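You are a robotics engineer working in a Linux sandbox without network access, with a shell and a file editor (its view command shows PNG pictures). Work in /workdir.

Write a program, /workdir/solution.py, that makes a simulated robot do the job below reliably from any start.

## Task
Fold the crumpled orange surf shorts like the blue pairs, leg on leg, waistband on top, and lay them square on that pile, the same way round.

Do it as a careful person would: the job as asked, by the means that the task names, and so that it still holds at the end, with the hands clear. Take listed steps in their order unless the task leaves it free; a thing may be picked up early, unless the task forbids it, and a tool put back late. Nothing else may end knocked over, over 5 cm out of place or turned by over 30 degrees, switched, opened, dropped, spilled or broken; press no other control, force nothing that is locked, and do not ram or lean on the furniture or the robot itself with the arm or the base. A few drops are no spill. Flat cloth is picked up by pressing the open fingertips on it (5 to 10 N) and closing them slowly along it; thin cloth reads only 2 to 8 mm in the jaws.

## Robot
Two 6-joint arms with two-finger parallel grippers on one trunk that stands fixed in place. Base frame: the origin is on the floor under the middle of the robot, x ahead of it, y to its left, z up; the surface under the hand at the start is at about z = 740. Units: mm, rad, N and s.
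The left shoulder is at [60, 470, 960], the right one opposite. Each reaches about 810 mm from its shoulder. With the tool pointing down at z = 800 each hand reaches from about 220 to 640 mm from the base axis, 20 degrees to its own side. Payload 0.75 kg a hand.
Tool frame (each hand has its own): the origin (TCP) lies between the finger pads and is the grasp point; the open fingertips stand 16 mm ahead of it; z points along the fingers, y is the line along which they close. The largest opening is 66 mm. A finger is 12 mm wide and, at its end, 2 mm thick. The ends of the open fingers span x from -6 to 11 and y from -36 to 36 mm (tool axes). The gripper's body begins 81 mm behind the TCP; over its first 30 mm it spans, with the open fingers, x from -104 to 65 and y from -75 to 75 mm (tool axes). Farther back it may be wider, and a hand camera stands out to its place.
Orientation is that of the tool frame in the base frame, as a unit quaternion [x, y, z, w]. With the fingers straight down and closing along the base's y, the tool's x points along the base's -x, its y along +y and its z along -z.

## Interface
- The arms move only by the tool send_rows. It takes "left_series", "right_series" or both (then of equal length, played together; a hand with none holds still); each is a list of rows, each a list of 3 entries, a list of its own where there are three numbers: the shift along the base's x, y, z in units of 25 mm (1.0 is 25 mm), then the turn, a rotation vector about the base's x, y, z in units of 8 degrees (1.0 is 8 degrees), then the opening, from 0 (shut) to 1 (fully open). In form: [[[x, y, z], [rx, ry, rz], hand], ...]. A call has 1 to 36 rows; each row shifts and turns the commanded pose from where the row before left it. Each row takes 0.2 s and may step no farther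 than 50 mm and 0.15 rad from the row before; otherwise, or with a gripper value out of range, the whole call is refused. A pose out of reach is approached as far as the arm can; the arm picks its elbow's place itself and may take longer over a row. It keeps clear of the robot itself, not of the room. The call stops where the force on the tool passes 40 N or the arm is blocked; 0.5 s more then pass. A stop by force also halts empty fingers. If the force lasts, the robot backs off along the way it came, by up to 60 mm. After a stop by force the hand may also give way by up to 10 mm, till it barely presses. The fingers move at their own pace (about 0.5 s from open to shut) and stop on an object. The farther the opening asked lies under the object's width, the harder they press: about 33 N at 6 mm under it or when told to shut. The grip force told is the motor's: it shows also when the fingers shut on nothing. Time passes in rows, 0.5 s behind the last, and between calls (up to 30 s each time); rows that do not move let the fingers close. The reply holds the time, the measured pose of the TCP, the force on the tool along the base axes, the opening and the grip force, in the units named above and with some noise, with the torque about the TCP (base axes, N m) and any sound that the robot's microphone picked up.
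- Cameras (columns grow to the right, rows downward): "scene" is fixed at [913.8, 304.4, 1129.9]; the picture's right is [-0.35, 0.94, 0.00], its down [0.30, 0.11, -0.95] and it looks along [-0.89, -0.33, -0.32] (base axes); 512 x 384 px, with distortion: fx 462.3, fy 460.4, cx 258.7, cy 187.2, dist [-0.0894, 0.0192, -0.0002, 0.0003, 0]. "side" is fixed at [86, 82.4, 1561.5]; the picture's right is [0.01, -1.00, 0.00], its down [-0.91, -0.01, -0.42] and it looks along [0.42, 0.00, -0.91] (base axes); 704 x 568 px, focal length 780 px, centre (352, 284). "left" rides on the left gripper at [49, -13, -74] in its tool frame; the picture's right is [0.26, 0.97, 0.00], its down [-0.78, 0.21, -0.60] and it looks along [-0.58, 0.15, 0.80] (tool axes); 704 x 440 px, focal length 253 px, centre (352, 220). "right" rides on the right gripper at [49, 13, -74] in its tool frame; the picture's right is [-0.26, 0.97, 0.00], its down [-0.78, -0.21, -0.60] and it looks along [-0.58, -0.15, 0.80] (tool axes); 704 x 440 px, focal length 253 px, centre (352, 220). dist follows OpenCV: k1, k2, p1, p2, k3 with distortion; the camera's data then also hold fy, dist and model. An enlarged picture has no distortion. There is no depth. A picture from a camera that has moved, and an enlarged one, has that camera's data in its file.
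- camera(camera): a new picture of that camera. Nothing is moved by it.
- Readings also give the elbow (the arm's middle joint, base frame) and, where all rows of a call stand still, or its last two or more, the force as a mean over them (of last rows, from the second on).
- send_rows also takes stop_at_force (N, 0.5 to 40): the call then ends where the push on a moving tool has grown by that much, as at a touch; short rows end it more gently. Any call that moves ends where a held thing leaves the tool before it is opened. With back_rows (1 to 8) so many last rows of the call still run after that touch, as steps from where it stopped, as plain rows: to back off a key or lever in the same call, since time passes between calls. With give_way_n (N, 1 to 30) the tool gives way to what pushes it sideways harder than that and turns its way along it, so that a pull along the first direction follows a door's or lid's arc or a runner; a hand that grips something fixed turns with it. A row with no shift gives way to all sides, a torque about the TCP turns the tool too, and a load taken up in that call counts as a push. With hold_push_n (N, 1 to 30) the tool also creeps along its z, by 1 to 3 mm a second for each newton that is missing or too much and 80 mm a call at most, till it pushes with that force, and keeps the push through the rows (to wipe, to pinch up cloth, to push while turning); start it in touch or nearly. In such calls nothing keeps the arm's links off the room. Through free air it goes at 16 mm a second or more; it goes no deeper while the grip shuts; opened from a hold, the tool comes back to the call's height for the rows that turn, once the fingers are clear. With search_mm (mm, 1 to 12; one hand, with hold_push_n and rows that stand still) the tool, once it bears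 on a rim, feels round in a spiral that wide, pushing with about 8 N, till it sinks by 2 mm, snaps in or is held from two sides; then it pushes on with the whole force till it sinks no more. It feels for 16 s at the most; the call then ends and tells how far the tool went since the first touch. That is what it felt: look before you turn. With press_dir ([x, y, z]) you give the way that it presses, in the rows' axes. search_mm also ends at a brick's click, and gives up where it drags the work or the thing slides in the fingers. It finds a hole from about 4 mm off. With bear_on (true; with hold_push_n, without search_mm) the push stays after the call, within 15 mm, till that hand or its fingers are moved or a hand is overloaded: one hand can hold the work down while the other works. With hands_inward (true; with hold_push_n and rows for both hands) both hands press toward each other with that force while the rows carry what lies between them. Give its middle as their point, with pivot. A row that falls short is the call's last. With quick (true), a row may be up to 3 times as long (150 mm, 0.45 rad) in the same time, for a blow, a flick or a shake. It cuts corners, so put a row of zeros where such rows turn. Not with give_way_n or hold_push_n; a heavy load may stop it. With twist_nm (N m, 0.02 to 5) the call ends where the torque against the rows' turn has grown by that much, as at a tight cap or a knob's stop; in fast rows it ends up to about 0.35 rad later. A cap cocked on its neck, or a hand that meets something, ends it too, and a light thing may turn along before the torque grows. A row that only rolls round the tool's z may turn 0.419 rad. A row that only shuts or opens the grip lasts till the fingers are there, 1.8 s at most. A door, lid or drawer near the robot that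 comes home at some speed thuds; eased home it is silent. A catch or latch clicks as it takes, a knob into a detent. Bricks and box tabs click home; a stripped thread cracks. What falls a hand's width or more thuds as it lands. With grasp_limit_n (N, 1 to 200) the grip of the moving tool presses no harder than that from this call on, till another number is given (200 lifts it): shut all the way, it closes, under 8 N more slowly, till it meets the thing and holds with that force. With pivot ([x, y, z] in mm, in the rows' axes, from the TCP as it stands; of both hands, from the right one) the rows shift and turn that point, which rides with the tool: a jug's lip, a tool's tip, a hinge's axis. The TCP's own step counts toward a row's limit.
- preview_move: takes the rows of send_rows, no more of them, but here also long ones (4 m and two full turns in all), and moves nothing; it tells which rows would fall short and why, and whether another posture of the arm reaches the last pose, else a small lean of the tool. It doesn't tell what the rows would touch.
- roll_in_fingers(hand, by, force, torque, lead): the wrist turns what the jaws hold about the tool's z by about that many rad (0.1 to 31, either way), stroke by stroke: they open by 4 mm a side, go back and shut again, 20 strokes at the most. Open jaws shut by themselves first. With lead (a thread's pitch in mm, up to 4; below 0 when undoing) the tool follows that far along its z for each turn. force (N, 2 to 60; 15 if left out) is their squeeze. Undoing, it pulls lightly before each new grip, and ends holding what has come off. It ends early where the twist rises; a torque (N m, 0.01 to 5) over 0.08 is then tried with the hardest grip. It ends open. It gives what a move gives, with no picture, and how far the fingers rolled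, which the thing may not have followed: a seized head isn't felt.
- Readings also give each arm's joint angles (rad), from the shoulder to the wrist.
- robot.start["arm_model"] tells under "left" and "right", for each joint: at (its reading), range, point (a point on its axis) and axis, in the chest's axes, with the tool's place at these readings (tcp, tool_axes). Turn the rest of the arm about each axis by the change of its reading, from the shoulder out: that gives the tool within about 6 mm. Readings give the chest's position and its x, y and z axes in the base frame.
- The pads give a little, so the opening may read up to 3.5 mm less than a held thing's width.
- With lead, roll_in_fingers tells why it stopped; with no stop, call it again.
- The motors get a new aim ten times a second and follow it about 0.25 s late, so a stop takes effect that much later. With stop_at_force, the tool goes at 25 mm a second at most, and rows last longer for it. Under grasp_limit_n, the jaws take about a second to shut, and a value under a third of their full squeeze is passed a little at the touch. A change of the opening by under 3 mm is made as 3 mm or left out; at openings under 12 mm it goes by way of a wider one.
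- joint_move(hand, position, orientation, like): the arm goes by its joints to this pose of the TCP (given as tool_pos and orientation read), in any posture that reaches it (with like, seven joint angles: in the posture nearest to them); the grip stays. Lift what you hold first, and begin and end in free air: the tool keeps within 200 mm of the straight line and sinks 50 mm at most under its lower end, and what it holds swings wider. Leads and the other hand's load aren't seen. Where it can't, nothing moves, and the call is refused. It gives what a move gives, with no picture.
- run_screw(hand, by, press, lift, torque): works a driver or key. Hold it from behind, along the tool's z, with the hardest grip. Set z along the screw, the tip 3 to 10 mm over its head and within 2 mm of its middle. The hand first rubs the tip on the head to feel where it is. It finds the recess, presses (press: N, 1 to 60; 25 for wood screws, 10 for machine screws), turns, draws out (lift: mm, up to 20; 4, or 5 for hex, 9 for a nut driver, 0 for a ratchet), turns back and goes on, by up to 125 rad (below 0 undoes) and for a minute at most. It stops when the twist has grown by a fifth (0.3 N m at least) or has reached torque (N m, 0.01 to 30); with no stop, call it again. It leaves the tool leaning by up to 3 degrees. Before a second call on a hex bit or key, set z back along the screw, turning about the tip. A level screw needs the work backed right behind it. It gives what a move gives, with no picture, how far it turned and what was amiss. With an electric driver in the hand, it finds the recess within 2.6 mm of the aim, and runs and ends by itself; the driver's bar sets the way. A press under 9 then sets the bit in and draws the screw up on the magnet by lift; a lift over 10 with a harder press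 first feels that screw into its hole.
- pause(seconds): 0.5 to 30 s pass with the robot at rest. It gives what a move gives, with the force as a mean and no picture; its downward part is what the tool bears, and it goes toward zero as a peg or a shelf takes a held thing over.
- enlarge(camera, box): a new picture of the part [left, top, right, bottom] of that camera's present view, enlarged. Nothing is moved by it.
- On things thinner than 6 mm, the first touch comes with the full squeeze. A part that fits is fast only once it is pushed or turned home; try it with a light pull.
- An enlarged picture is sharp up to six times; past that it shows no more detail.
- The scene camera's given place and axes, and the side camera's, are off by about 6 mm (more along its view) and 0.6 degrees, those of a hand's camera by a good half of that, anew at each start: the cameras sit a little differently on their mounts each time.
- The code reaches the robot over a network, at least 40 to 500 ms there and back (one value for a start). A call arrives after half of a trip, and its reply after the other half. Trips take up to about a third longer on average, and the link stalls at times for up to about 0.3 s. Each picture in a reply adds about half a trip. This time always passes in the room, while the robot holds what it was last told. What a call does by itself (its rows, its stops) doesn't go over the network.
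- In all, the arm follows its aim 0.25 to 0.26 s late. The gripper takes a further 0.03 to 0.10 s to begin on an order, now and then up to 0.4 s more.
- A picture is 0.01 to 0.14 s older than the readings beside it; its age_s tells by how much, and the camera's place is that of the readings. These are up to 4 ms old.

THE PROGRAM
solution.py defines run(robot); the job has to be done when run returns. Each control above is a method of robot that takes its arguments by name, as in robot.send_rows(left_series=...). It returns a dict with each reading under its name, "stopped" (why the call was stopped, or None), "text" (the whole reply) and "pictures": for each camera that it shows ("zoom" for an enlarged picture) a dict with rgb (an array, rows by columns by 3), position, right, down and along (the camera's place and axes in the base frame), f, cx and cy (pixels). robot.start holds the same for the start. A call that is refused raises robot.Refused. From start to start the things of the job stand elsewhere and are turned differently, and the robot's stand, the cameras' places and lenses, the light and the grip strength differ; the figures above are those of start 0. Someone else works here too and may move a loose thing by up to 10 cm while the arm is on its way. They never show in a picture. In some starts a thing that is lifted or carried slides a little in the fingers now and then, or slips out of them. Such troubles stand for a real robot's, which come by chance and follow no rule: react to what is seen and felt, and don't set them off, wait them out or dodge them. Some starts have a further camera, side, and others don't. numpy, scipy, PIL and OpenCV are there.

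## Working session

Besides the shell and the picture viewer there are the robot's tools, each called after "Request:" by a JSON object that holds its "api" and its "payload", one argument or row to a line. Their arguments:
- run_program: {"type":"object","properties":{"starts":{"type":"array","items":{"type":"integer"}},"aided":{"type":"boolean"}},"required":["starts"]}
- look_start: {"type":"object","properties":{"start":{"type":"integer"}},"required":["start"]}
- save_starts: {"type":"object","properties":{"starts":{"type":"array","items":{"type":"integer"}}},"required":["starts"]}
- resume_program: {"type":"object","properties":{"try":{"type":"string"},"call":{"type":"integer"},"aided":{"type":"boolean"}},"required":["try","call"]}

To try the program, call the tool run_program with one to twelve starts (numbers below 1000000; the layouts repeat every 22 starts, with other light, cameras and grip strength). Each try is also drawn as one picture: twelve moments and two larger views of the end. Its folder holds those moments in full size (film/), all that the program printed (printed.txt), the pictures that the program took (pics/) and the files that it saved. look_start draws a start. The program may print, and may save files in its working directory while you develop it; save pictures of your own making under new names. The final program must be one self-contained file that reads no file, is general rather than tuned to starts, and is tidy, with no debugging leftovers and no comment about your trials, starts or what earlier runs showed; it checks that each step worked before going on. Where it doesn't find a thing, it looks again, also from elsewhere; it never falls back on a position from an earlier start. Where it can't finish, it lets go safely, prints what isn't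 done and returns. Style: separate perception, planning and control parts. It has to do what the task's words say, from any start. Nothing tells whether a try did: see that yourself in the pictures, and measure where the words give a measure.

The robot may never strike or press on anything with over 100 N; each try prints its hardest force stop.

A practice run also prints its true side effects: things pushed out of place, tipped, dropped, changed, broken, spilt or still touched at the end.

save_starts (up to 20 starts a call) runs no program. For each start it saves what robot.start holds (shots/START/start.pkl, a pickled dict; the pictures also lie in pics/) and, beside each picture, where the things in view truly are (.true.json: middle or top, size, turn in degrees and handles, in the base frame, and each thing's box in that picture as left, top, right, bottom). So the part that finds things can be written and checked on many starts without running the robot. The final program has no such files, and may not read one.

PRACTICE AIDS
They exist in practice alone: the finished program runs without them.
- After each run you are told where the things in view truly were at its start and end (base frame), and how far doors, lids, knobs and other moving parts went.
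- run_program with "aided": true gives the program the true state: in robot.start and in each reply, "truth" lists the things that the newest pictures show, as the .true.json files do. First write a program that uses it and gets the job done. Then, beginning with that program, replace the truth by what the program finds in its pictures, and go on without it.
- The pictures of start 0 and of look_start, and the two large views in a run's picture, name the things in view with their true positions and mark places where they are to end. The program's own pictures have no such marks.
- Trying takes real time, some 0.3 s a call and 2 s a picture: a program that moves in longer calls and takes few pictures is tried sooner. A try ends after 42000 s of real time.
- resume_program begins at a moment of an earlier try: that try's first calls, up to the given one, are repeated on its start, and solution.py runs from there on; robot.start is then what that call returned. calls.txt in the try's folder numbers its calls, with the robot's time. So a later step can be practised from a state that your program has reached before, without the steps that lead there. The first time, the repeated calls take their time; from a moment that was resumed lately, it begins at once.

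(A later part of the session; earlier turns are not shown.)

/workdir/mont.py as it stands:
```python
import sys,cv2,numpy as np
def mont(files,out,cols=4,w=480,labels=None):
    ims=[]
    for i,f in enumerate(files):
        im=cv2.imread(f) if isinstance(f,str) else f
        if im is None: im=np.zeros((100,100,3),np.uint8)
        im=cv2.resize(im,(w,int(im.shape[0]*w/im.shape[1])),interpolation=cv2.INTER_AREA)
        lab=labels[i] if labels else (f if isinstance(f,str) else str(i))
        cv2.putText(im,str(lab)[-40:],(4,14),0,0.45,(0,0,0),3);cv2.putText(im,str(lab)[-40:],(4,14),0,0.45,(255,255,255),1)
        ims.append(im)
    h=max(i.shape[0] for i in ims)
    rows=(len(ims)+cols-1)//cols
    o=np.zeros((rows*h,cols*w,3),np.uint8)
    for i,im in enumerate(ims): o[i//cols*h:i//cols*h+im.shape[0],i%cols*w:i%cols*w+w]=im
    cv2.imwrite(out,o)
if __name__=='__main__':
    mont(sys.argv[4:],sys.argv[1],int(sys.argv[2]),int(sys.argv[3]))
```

View /workdir/tmp/m1.png

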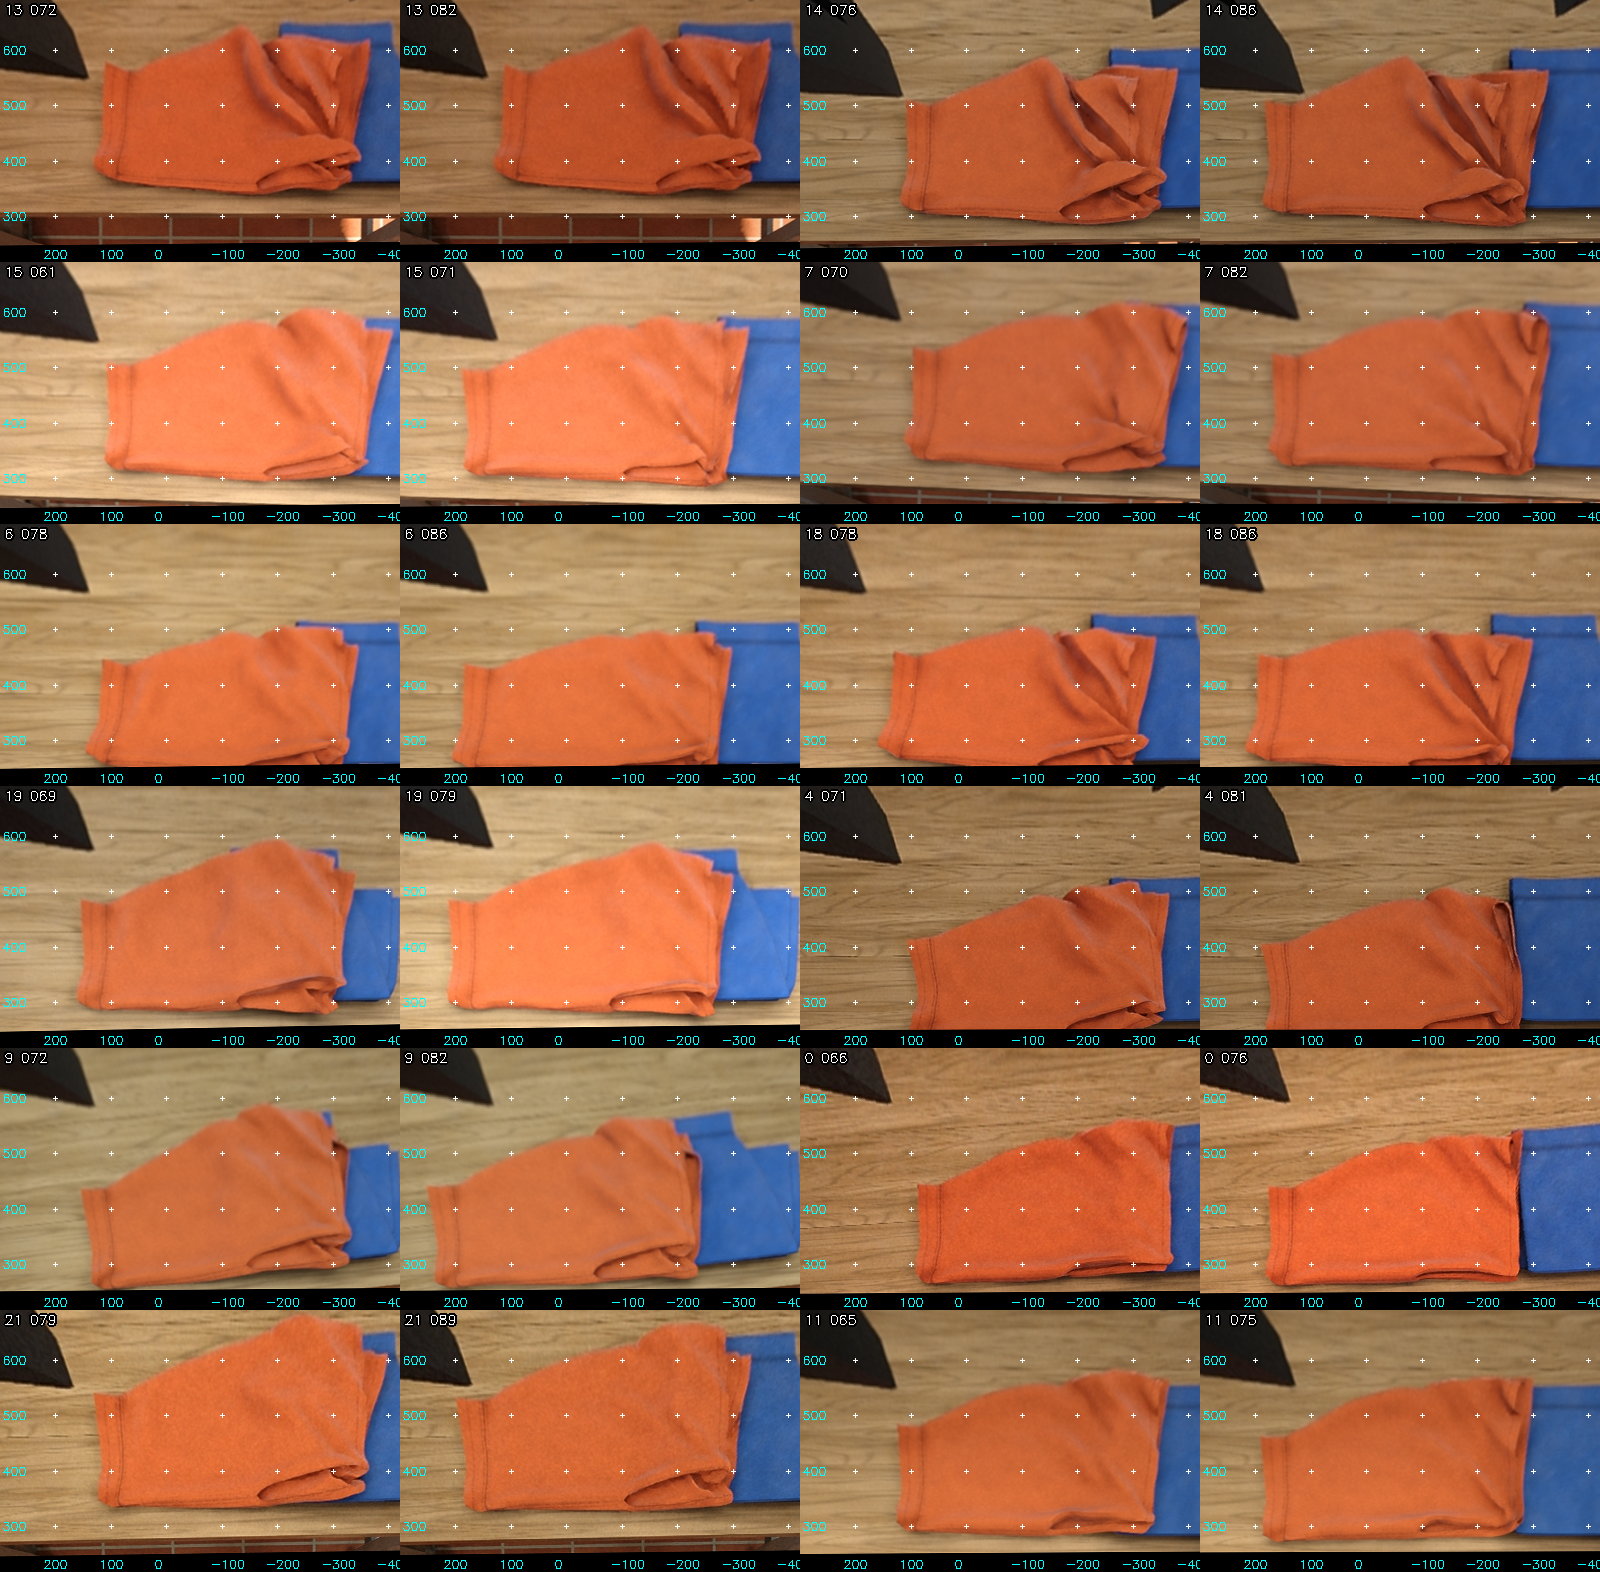

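View /workdir/tmp/a2.png

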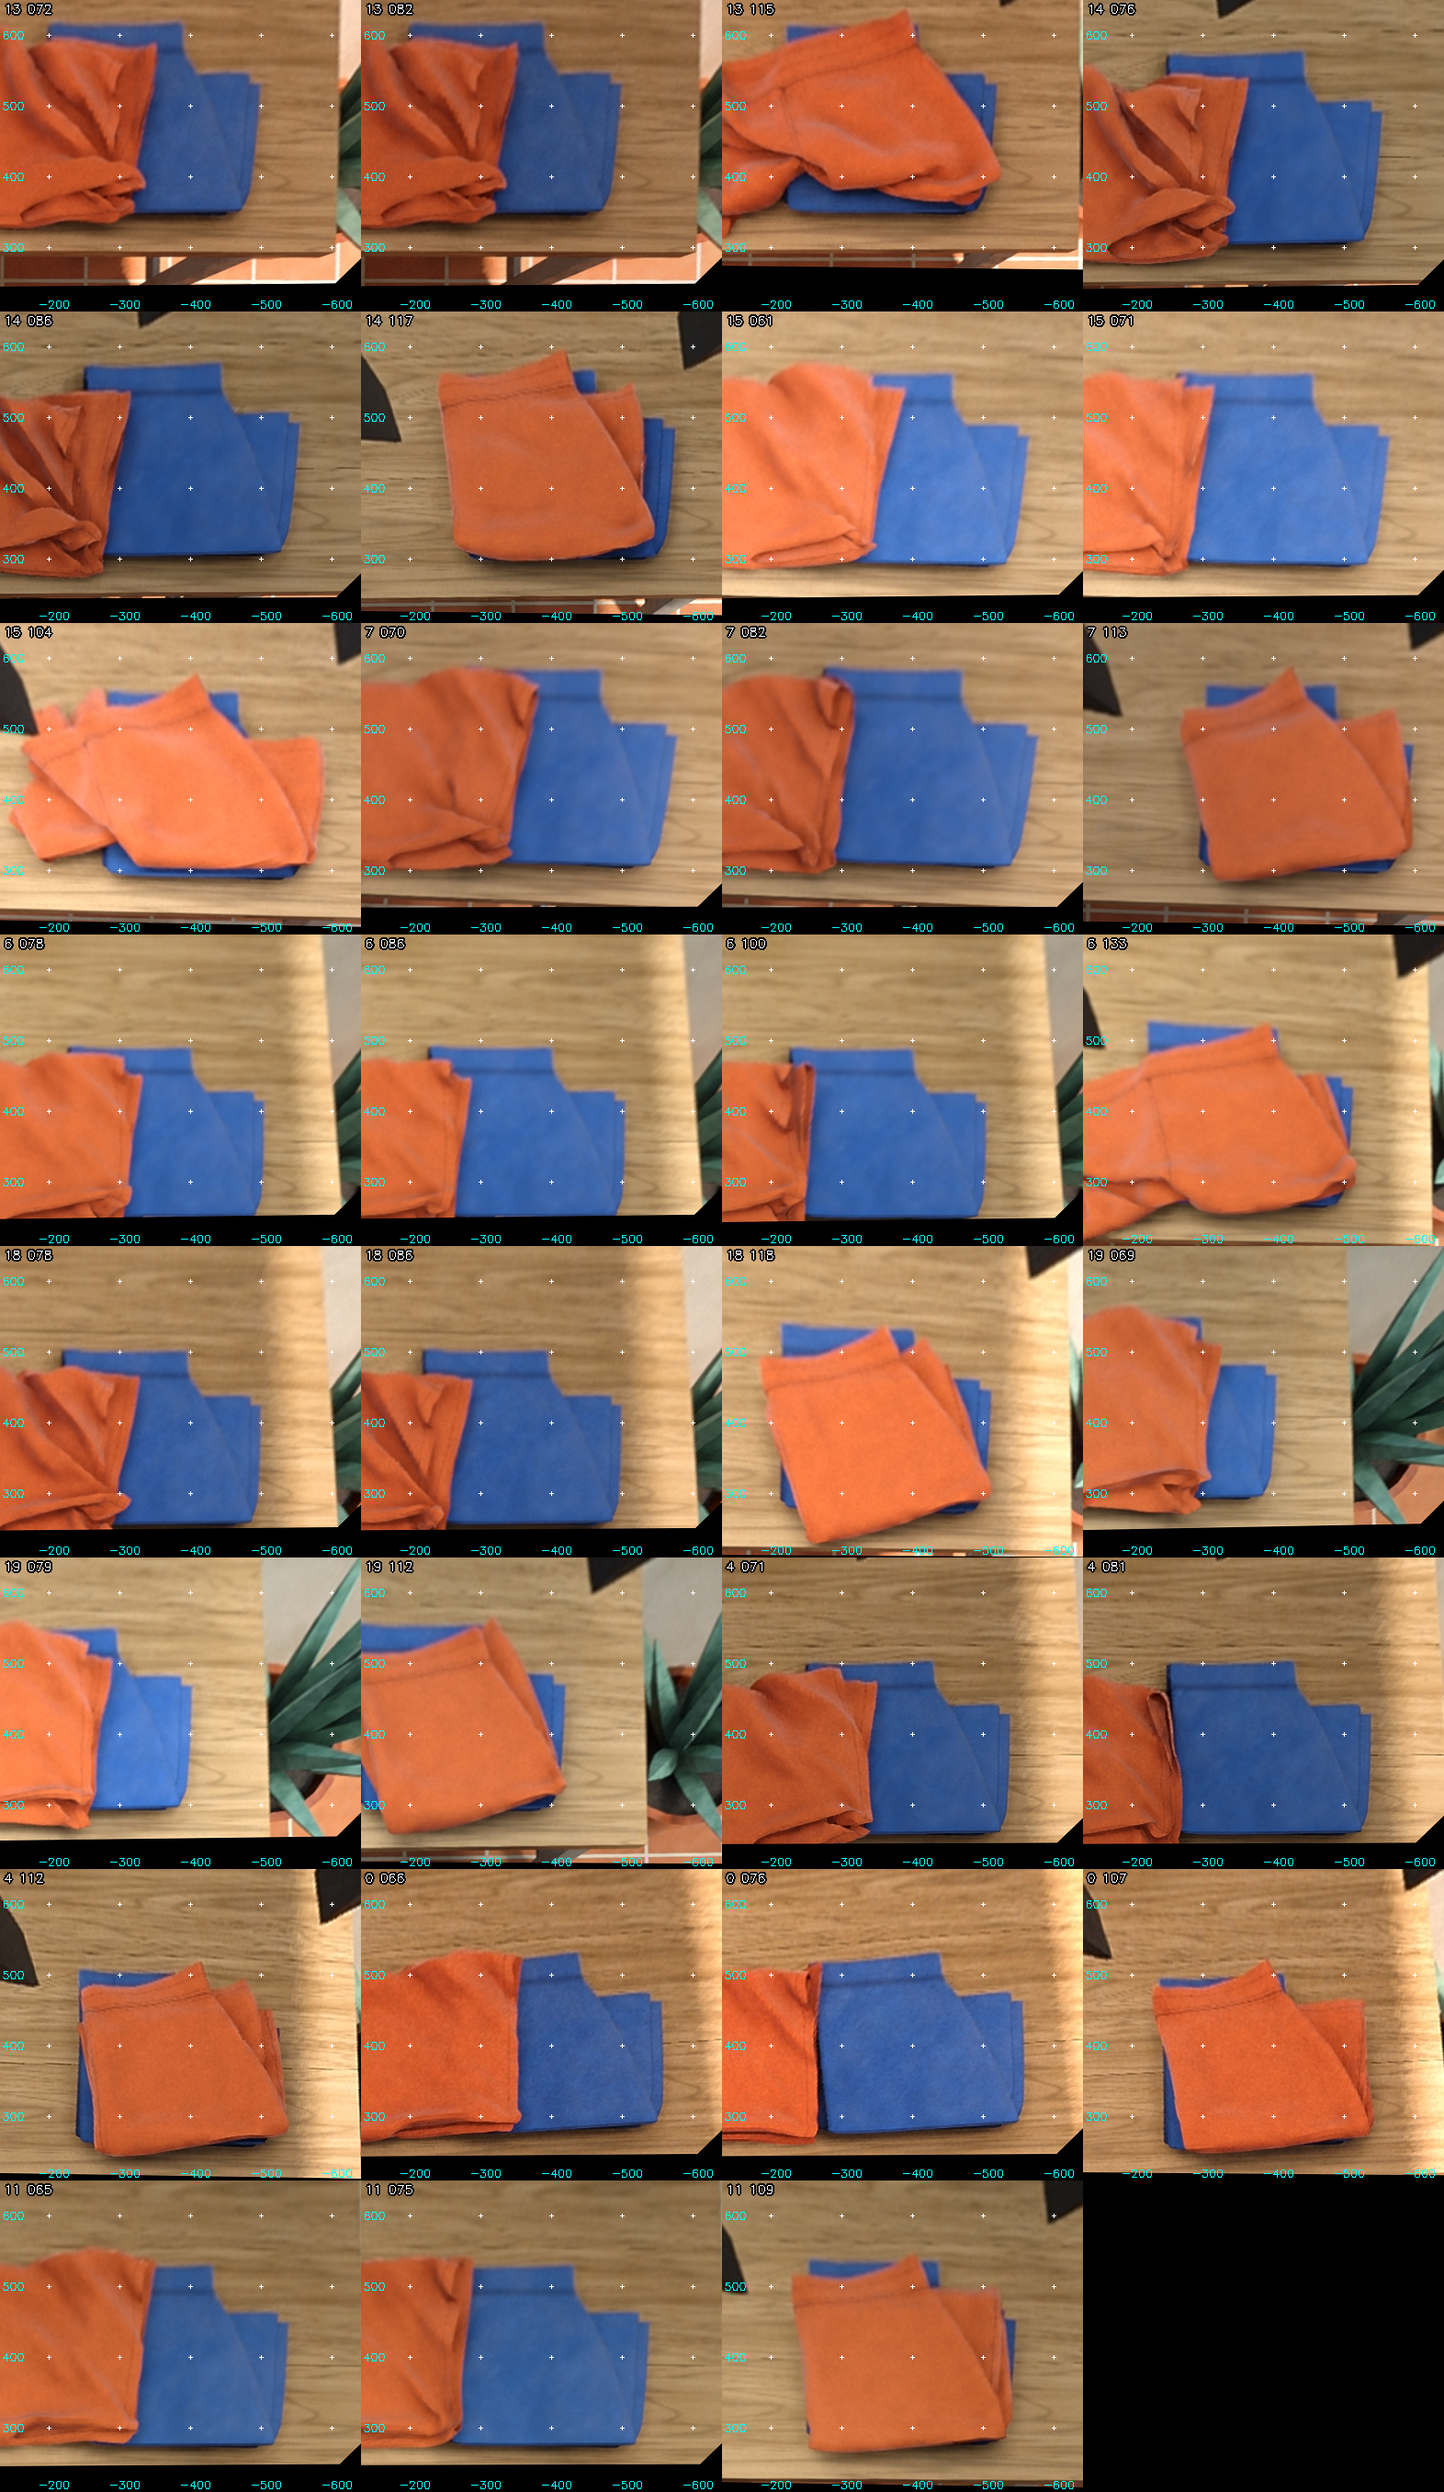

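```bash
cd /workdir && for r in 017 018 019 020 021 022; do echo "=== $r"; f=$(ls runs/${r}_start*/solution.py | head -1); grep -A4 '^def variant_values' $f | grep -v '^import\|^$\|^np.set' | cut -c1-420; grep -A2 '^def hip_grasp' $f | sed -n 2,3p | cut -c1-220; for d in runs/${r}_start*; do echo -n "${d##*start}: "; tr '\n' ' ' < $d/printed.txt | grep -o 'variant [0-9]*\|dO [0-9]* dW [0-9]*\|F [-0-9 ]* shut.*down [0-9.]* \[[0-9., ]*\]' | sed 's/\[ [^]]*\]//g; s/shut [0-9.]*//; s/up [0-9.]*//; s/hang [0-9.]*//; s/down [0-9.]*//' | tr '\n' ' ' | cut -c1-150; echo; done; done
```

```text
=== 017
def variant_values(k):
    return dict(neck=([0, 10][k % 2], [18, 23, 28][k // 2 % 3], 60), lvl=26, rake=(0, 14), u=258, lay=LAY[[0, 1, 2, 3, 1, 2, 3, 0, 2, 3, 0, 1][k]], span=[398, 410][k // 6], drag=(415, 100, 737))
    pose = Pose(RIGHT, at_height(edge - [22, 0, 0], 731), 92).level(); out = heading(pose.yaw - 90)
    pose = pose.but(tip=at_height(edge - 22 * out, 731))
0: variant 0 dO 61 dW 66 

10: variant 9 dO 16 dW 17 

11: variant 4 dO 451 dW 88 

12: variant 5 dO 40 dW 71 

15: variant 6 dO 176 dW 120 

16: variant 7 dO 195 dW 83 

18: variant 10 dO 13 dW 33 

3: variant 1 dO 55 dW 1 

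5: variant 2 dO 14 dW 17 

6: variant 8 dO 20 dW 39 

7: variant 3 dO 54 dW 59 

8: variant 11 dO 178 dW 116 

=== 018
def variant_values(k):
    return dict(neck=([3, 9][k % 2], [14, 20][k // 2 % 2], [24, 28, 26][k // 4]), lvl=26, rake=(0, 14), u=240, span=[415, 430, 445][k % 3], d=[52, 40, 28][(k + k // 3) % 3], drag=(415, 100, 737), tz=763,
                tugs=[[('W', .85, 158), ('N', .15, 28)], [('M', .5, 93)]][(k + k // 2) % 2])
    pose = Pose(RIGHT, at_height(edge - [22, 0, 0], 731), 92).level(); out = heading(pose.yaw - 90)
    pose = pose.but(tip=at_height(edge - 22 * out, 731))
0: variant 0 dO 35 dW 12 

10: variant 6 dO 20 dW 24 

11: variant 7 dO 20 dW 55 

12: variant 8 dO 20 dW 22 

15: variant 9 dO 32 dW 6 

17: variant 10 dO 33 dW 20 

18: variant 11 dO 31 dW 21 

3: variant 1 dO 23 dW 23 

5: variant 2 dO 35 dW 32 

6: variant 3 dO 35 dW 8 

7: variant 4 dO 20 dW 16 

8: variant 5 dO 28 dW 21 

=== 019
def variant_values(k):
    paths = [[(330, 60), (370, 150), (350, 215), (280, 235), (140, 227), (14, 220)], [(300, 100), (300, 220), (240, 280), (150, 275), (14, 220)], [(340, 100), (350, 220), (290, 290), (180, 280), (14, 220)]]
    return dict(neck=(5, 19, 24.5), lvl=26, rake=(0, 14), u=262, span=422, d=78, drag=(415, 100, 737), tz=763, lean=[0, 30][k % 2], path=paths[k // 2 % 3], hz=[792, 805][k // 6], step=25)
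    pose = Pose(RIGHT, at_height(edge - [22, 0, 0], 731), 92).level(); out = heading(pose.yaw - 90)
    pose = pose.but(tip=at_height(edge - 22 * out, 731))
0: variant 0 dO 61 dW 21 

10: variant 6 dO 23 dW 13 

11: variant 7 dO 17 dW 16 

12: variant 8 dO 37 dW 25 

15: variant 9 dO 34 dW 24 

17: variant 10 dO 21 dW 15 

18: variant 11 dO 39 dW 8 

3: variant 1 dO 18 dW 13 

5: variant 2 dO 36 dW 11 

6: variant 3 dO 33 dW 3 

7: variant 4 dO 25 dW 26 

8: variant 5 dO 20 dW 14 

=== 020
def variant_values(k):
    return dict(neck=(5, 19, 24.5), lvl=26, rake=(0, 14), u=262, span=422, d=78, drag=(415, 100, 737), tz=763, trials=('ABCDEF' * 3)[k % 6:][:4] if k < 6 else ('FEDCBA' * 3)[k % 6:][:4] if k < 9 else '', roll=[45, 0, 45][k % 3], hz=[825, 845][k % 2], end=[0, -6][k // 2 % 2])
    roll, z, inset, rake, _, _ = PINCHES[kind]
    pose = Pose(RIGHT, at_height(edge - [inset, 0, 0], z), 92).level(roll); out = heading(pose.yaw - 90)
0: variant 0 dO 43 dW 13 

10: variant 6 dO 28 dW 18 

11: variant 7 dO 33 dW 11 

12: variant 8 dO 59 dW 22 

15: variant 9 dO 36 dW 23 

17: variant 10 dO 37 dW 12 

18: variant 11 dO 36 dW 4 

3: variant 1 dO 24 dW 20 

5: variant 2 dO 36 dW 11 

6: variant 3 dO 30 dW 11 

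7: variant 4 dO 34 dW 21 

8: variant 5 dO 33 dW 20 

=== 021
def variant_values(k):
    return dict(neck=(5, 19, 24.5), lvl=26, rake=(0, 14), u=262, span=422, drag=(415, 100, 737), inset=[22, 34][k % 2], du=[0, 22][k // 2 % 2], press=[728, 722, 725][k // 4], slack=6, hz=830, tz=[800, 815][(k + k // 2) % 2], free=55, wide=[235, 255, 275][k % 3])
    pose = Pose(RIGHT, at_height(edge - [V['inset'], 0, 0], V['press']), 0).level()
    def correct(view):
0: variant 0 dO 35 dW 23 F -7 -5 10  [3.4, 7.2];  [3.2, 6.7];    [3.2, 6.6] 

10: variant 6 dO 23 dW 9 F -2 -1 14  [9.6, 8.6];  [6.0, 5.0];    [4.2, 4.8] 

11: variant 7 dO 34 dW 14 F 2 2 15  [10.3, 9.5];  [9.1, 8.0];    [8.7, 8.0] 

12: variant 8 dO 17 dW 19 F -4 -4 10  [8.7, 4.1]; again 78.0 [8.7, 6.9];  [3.5, 3.5];    [3.2, 3.5] 

15: variant 9 dO 34 dW 20 F 2 2 11  [7.8, 6.8];  [4.2, 5.6];    [4.2, 5.0] 

17: variant 10 dO 24 dW 10 F -1 1 12  [9.6, 4.3]; again 88.3 [9.6, 4.7];  [8.7, 4.3];    [8.7, 4.3] 

18: variant 11 dO 29 dW 4 F -1 2 12  [9.0, 4.3]; again 85.2 [9.0, 8.2];  [8.6, 3.9];    [7.8, 3.9] 

3: variant 1 dO 30 dW 15 F -0 4 10  [3.4, 8.7];  [3.4, 4.2];    [3.4, 4.2] 

5: variant 2 dO 42 dW 11 F -2 0 11  [8.7, 4.6]; again 71.9 [8.4, 6.1];  [2.0, 4.6];    [2.0, 4.3] 

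6: variant 3 dO 39 dW 5 F 2 3 10  [8.0, 7.0];  [7.7, 4.5];    [3.5, 3.8] 

7: variant 4 dO 23 dW 25 F -1 -1 15  [8.0, 8.8];  [3.5, 8.4];    [3.5, 8.1] 

8: variant 5 dO 29 dW 19 F -1 1 13  [4.8, 7.1];  [3.7, 6.8];    [3.7, 6.8] 

=== 022
def variant_values(k):
    return dict(neck=(5, 19, 24.5), lvl=26, rake=(0, 14), u=240, span=422, drag=(415, 100, 737), inset=34, du=[35, 50][k // 2 % 2], press=[721, 713][k % 2], slack=[15, 28, 40][k // 4], hz=830, tz=805, free=55, wide=255)
    pose = Pose(RIGHT, at_height(edge - [V['inset'], 0, 0], V['press']), 0).level()
    def correct(view):
0: variant 0 dO 18 dW 19 F -4 -1 15  [6.6, 8.3];  [3.4, 7.7];  [3.4, 7.4];    [3.4, 7.4] 

10: variant 6 dO 25 dW 20 F 0 1 16  [4.0, 10.6];  [3.8, 6.8];  [3.8, 6.8];    [3.6, 6.8] 

11: variant 7 dO 200 dW 61 

12: variant 8 dO 18 dW 21 F -3 -4 15  [8.5, 6.9];  [6.9, 6.4];  [7.1, 6.2];    [6.9, 6.2] 

15: variant 9 dO 16 dW 22 F -2 -3 17  [4.0, 4.2];  [3.4, 3.6];  [3.4, 3.6];    [3.4, 3.6] 

17: variant 10 dO 30 dW 11 F -7 -3 12  [7.8, 8.4];  [3.7, 7.8];  [3.7, 7.4];    [3.7, 7.1] 

18: variant 11 dO 38 dW 3 F -0 2 19  [4.3, 6.6];  [4.3, 3.9];  [3.9, 3.5];    [3.5, 3.5] 

3: variant 1 dO 24 dW 16 F -6 -2 19  [7.8, 10.4];  [3.4, 7.0];  [3.4, 7.0];    [3.4, 6.7] 

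5: variant 2 dO 42 dW 10 F -6 -1 16  [9.6, 9.6];  [7.2, 8.4];  [7.2, 7.0];    [4.1, 7.0] 

6: variant 3 dO 45 dW 6 F 4 7 16  [6.3, 6.6];  [2.1, 4.5];  [2.1, 4.2];    [2.1, 4.2] 

7: variant 4 dO 24 dW 25 F -2 -1 15  [4.3, 8.5];  [4.2, 7.9];  [4.2, 7.7];    [3.9, 7.9] 

8: variant 5 dO 27 dW 19 F 2 4 18  [5.8, 7.8];  [4.1, 7.1];  [4.1, 6.8];    [4.1, 6.8] 
```

```bash
cd /workdir && for s in 13 14 18 15 0; do ls runs/033_start$s/film | tr '\n' ' '; echo; done; python - <<'E'
from tools import *
ims=[];labs=[]
for s in (15,18,9,11):
    F=sorted(glob.glob(f'runs/033_start{s}/pics/*side.png')+glob.glob(f'runs/033_start{s}/pics/*scene.png')); print(s,F[-2:])
    ims.append(cv2.imread(F[-1])); labs.append(str(s))
for s,k in ((13,7),(14,6),(14,7),(18,6),(0,5),(0,6),(7,6),(4,6)):
    f=sorted(glob.glob(f'runs/033_start{s}/film/*.png'))[k]; ims.append(cv2.imread(f)); labs.append(f[9:])
mont(ims,'tmp/a1.png',4,480,labs)
E
```

```text
00_0s.png 01_11s.png 02_23s.png 03_30s.png 04_40s.png 05_50s.png 06_61s.png 07_75s.png 08_87s.png 09_93s.png 10_107s.png 11_118s.png 
00_0s.png 01_11s.png 02_23s.png 03_30s.png 04_40s.png 05_51s.png 06_64s.png 07_78s.png 08_89s.png 09_95s.png 10_111s.png 11_121s.png 
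00_0s.png 01_11s.png 02_23s.png 03_33s.png 04_44s.png 05_55s.png 06_73s.png 07_86s.png 08_97s.png 09_109s.png 10_122s.png 11_133s.png 
00_0s.png 01_13s.png 02_18s.png 03_29s.png 04_35s.png 05_48s.png 06_55s.png 07_66s.png 08_72s.png 09_85s.png 10_91s.png 11_100s.png 
00_0s.png 01_11s.png 02_18s.png 03_29s.png 04_41s.png 05_47s.png 06_59s.png 07_65s.png 08_76s.png 09_93s.png 10_99s.png 11_110s.png 
15 ['runs/033_start15/pics/000_side.png', 'runs/033_start15/pics/056_side.png']
18 ['runs/033_start18/pics/000_side.png', 'runs/033_start18/pics/073_side.png']
9 ['runs/033_start9/pics/035_side.png', 'runs/033_start9/pics/067_side.png']
11 ['runs/033_start11/pics/000_side.png', 'runs/033_start11/pics/060_side.png']
```

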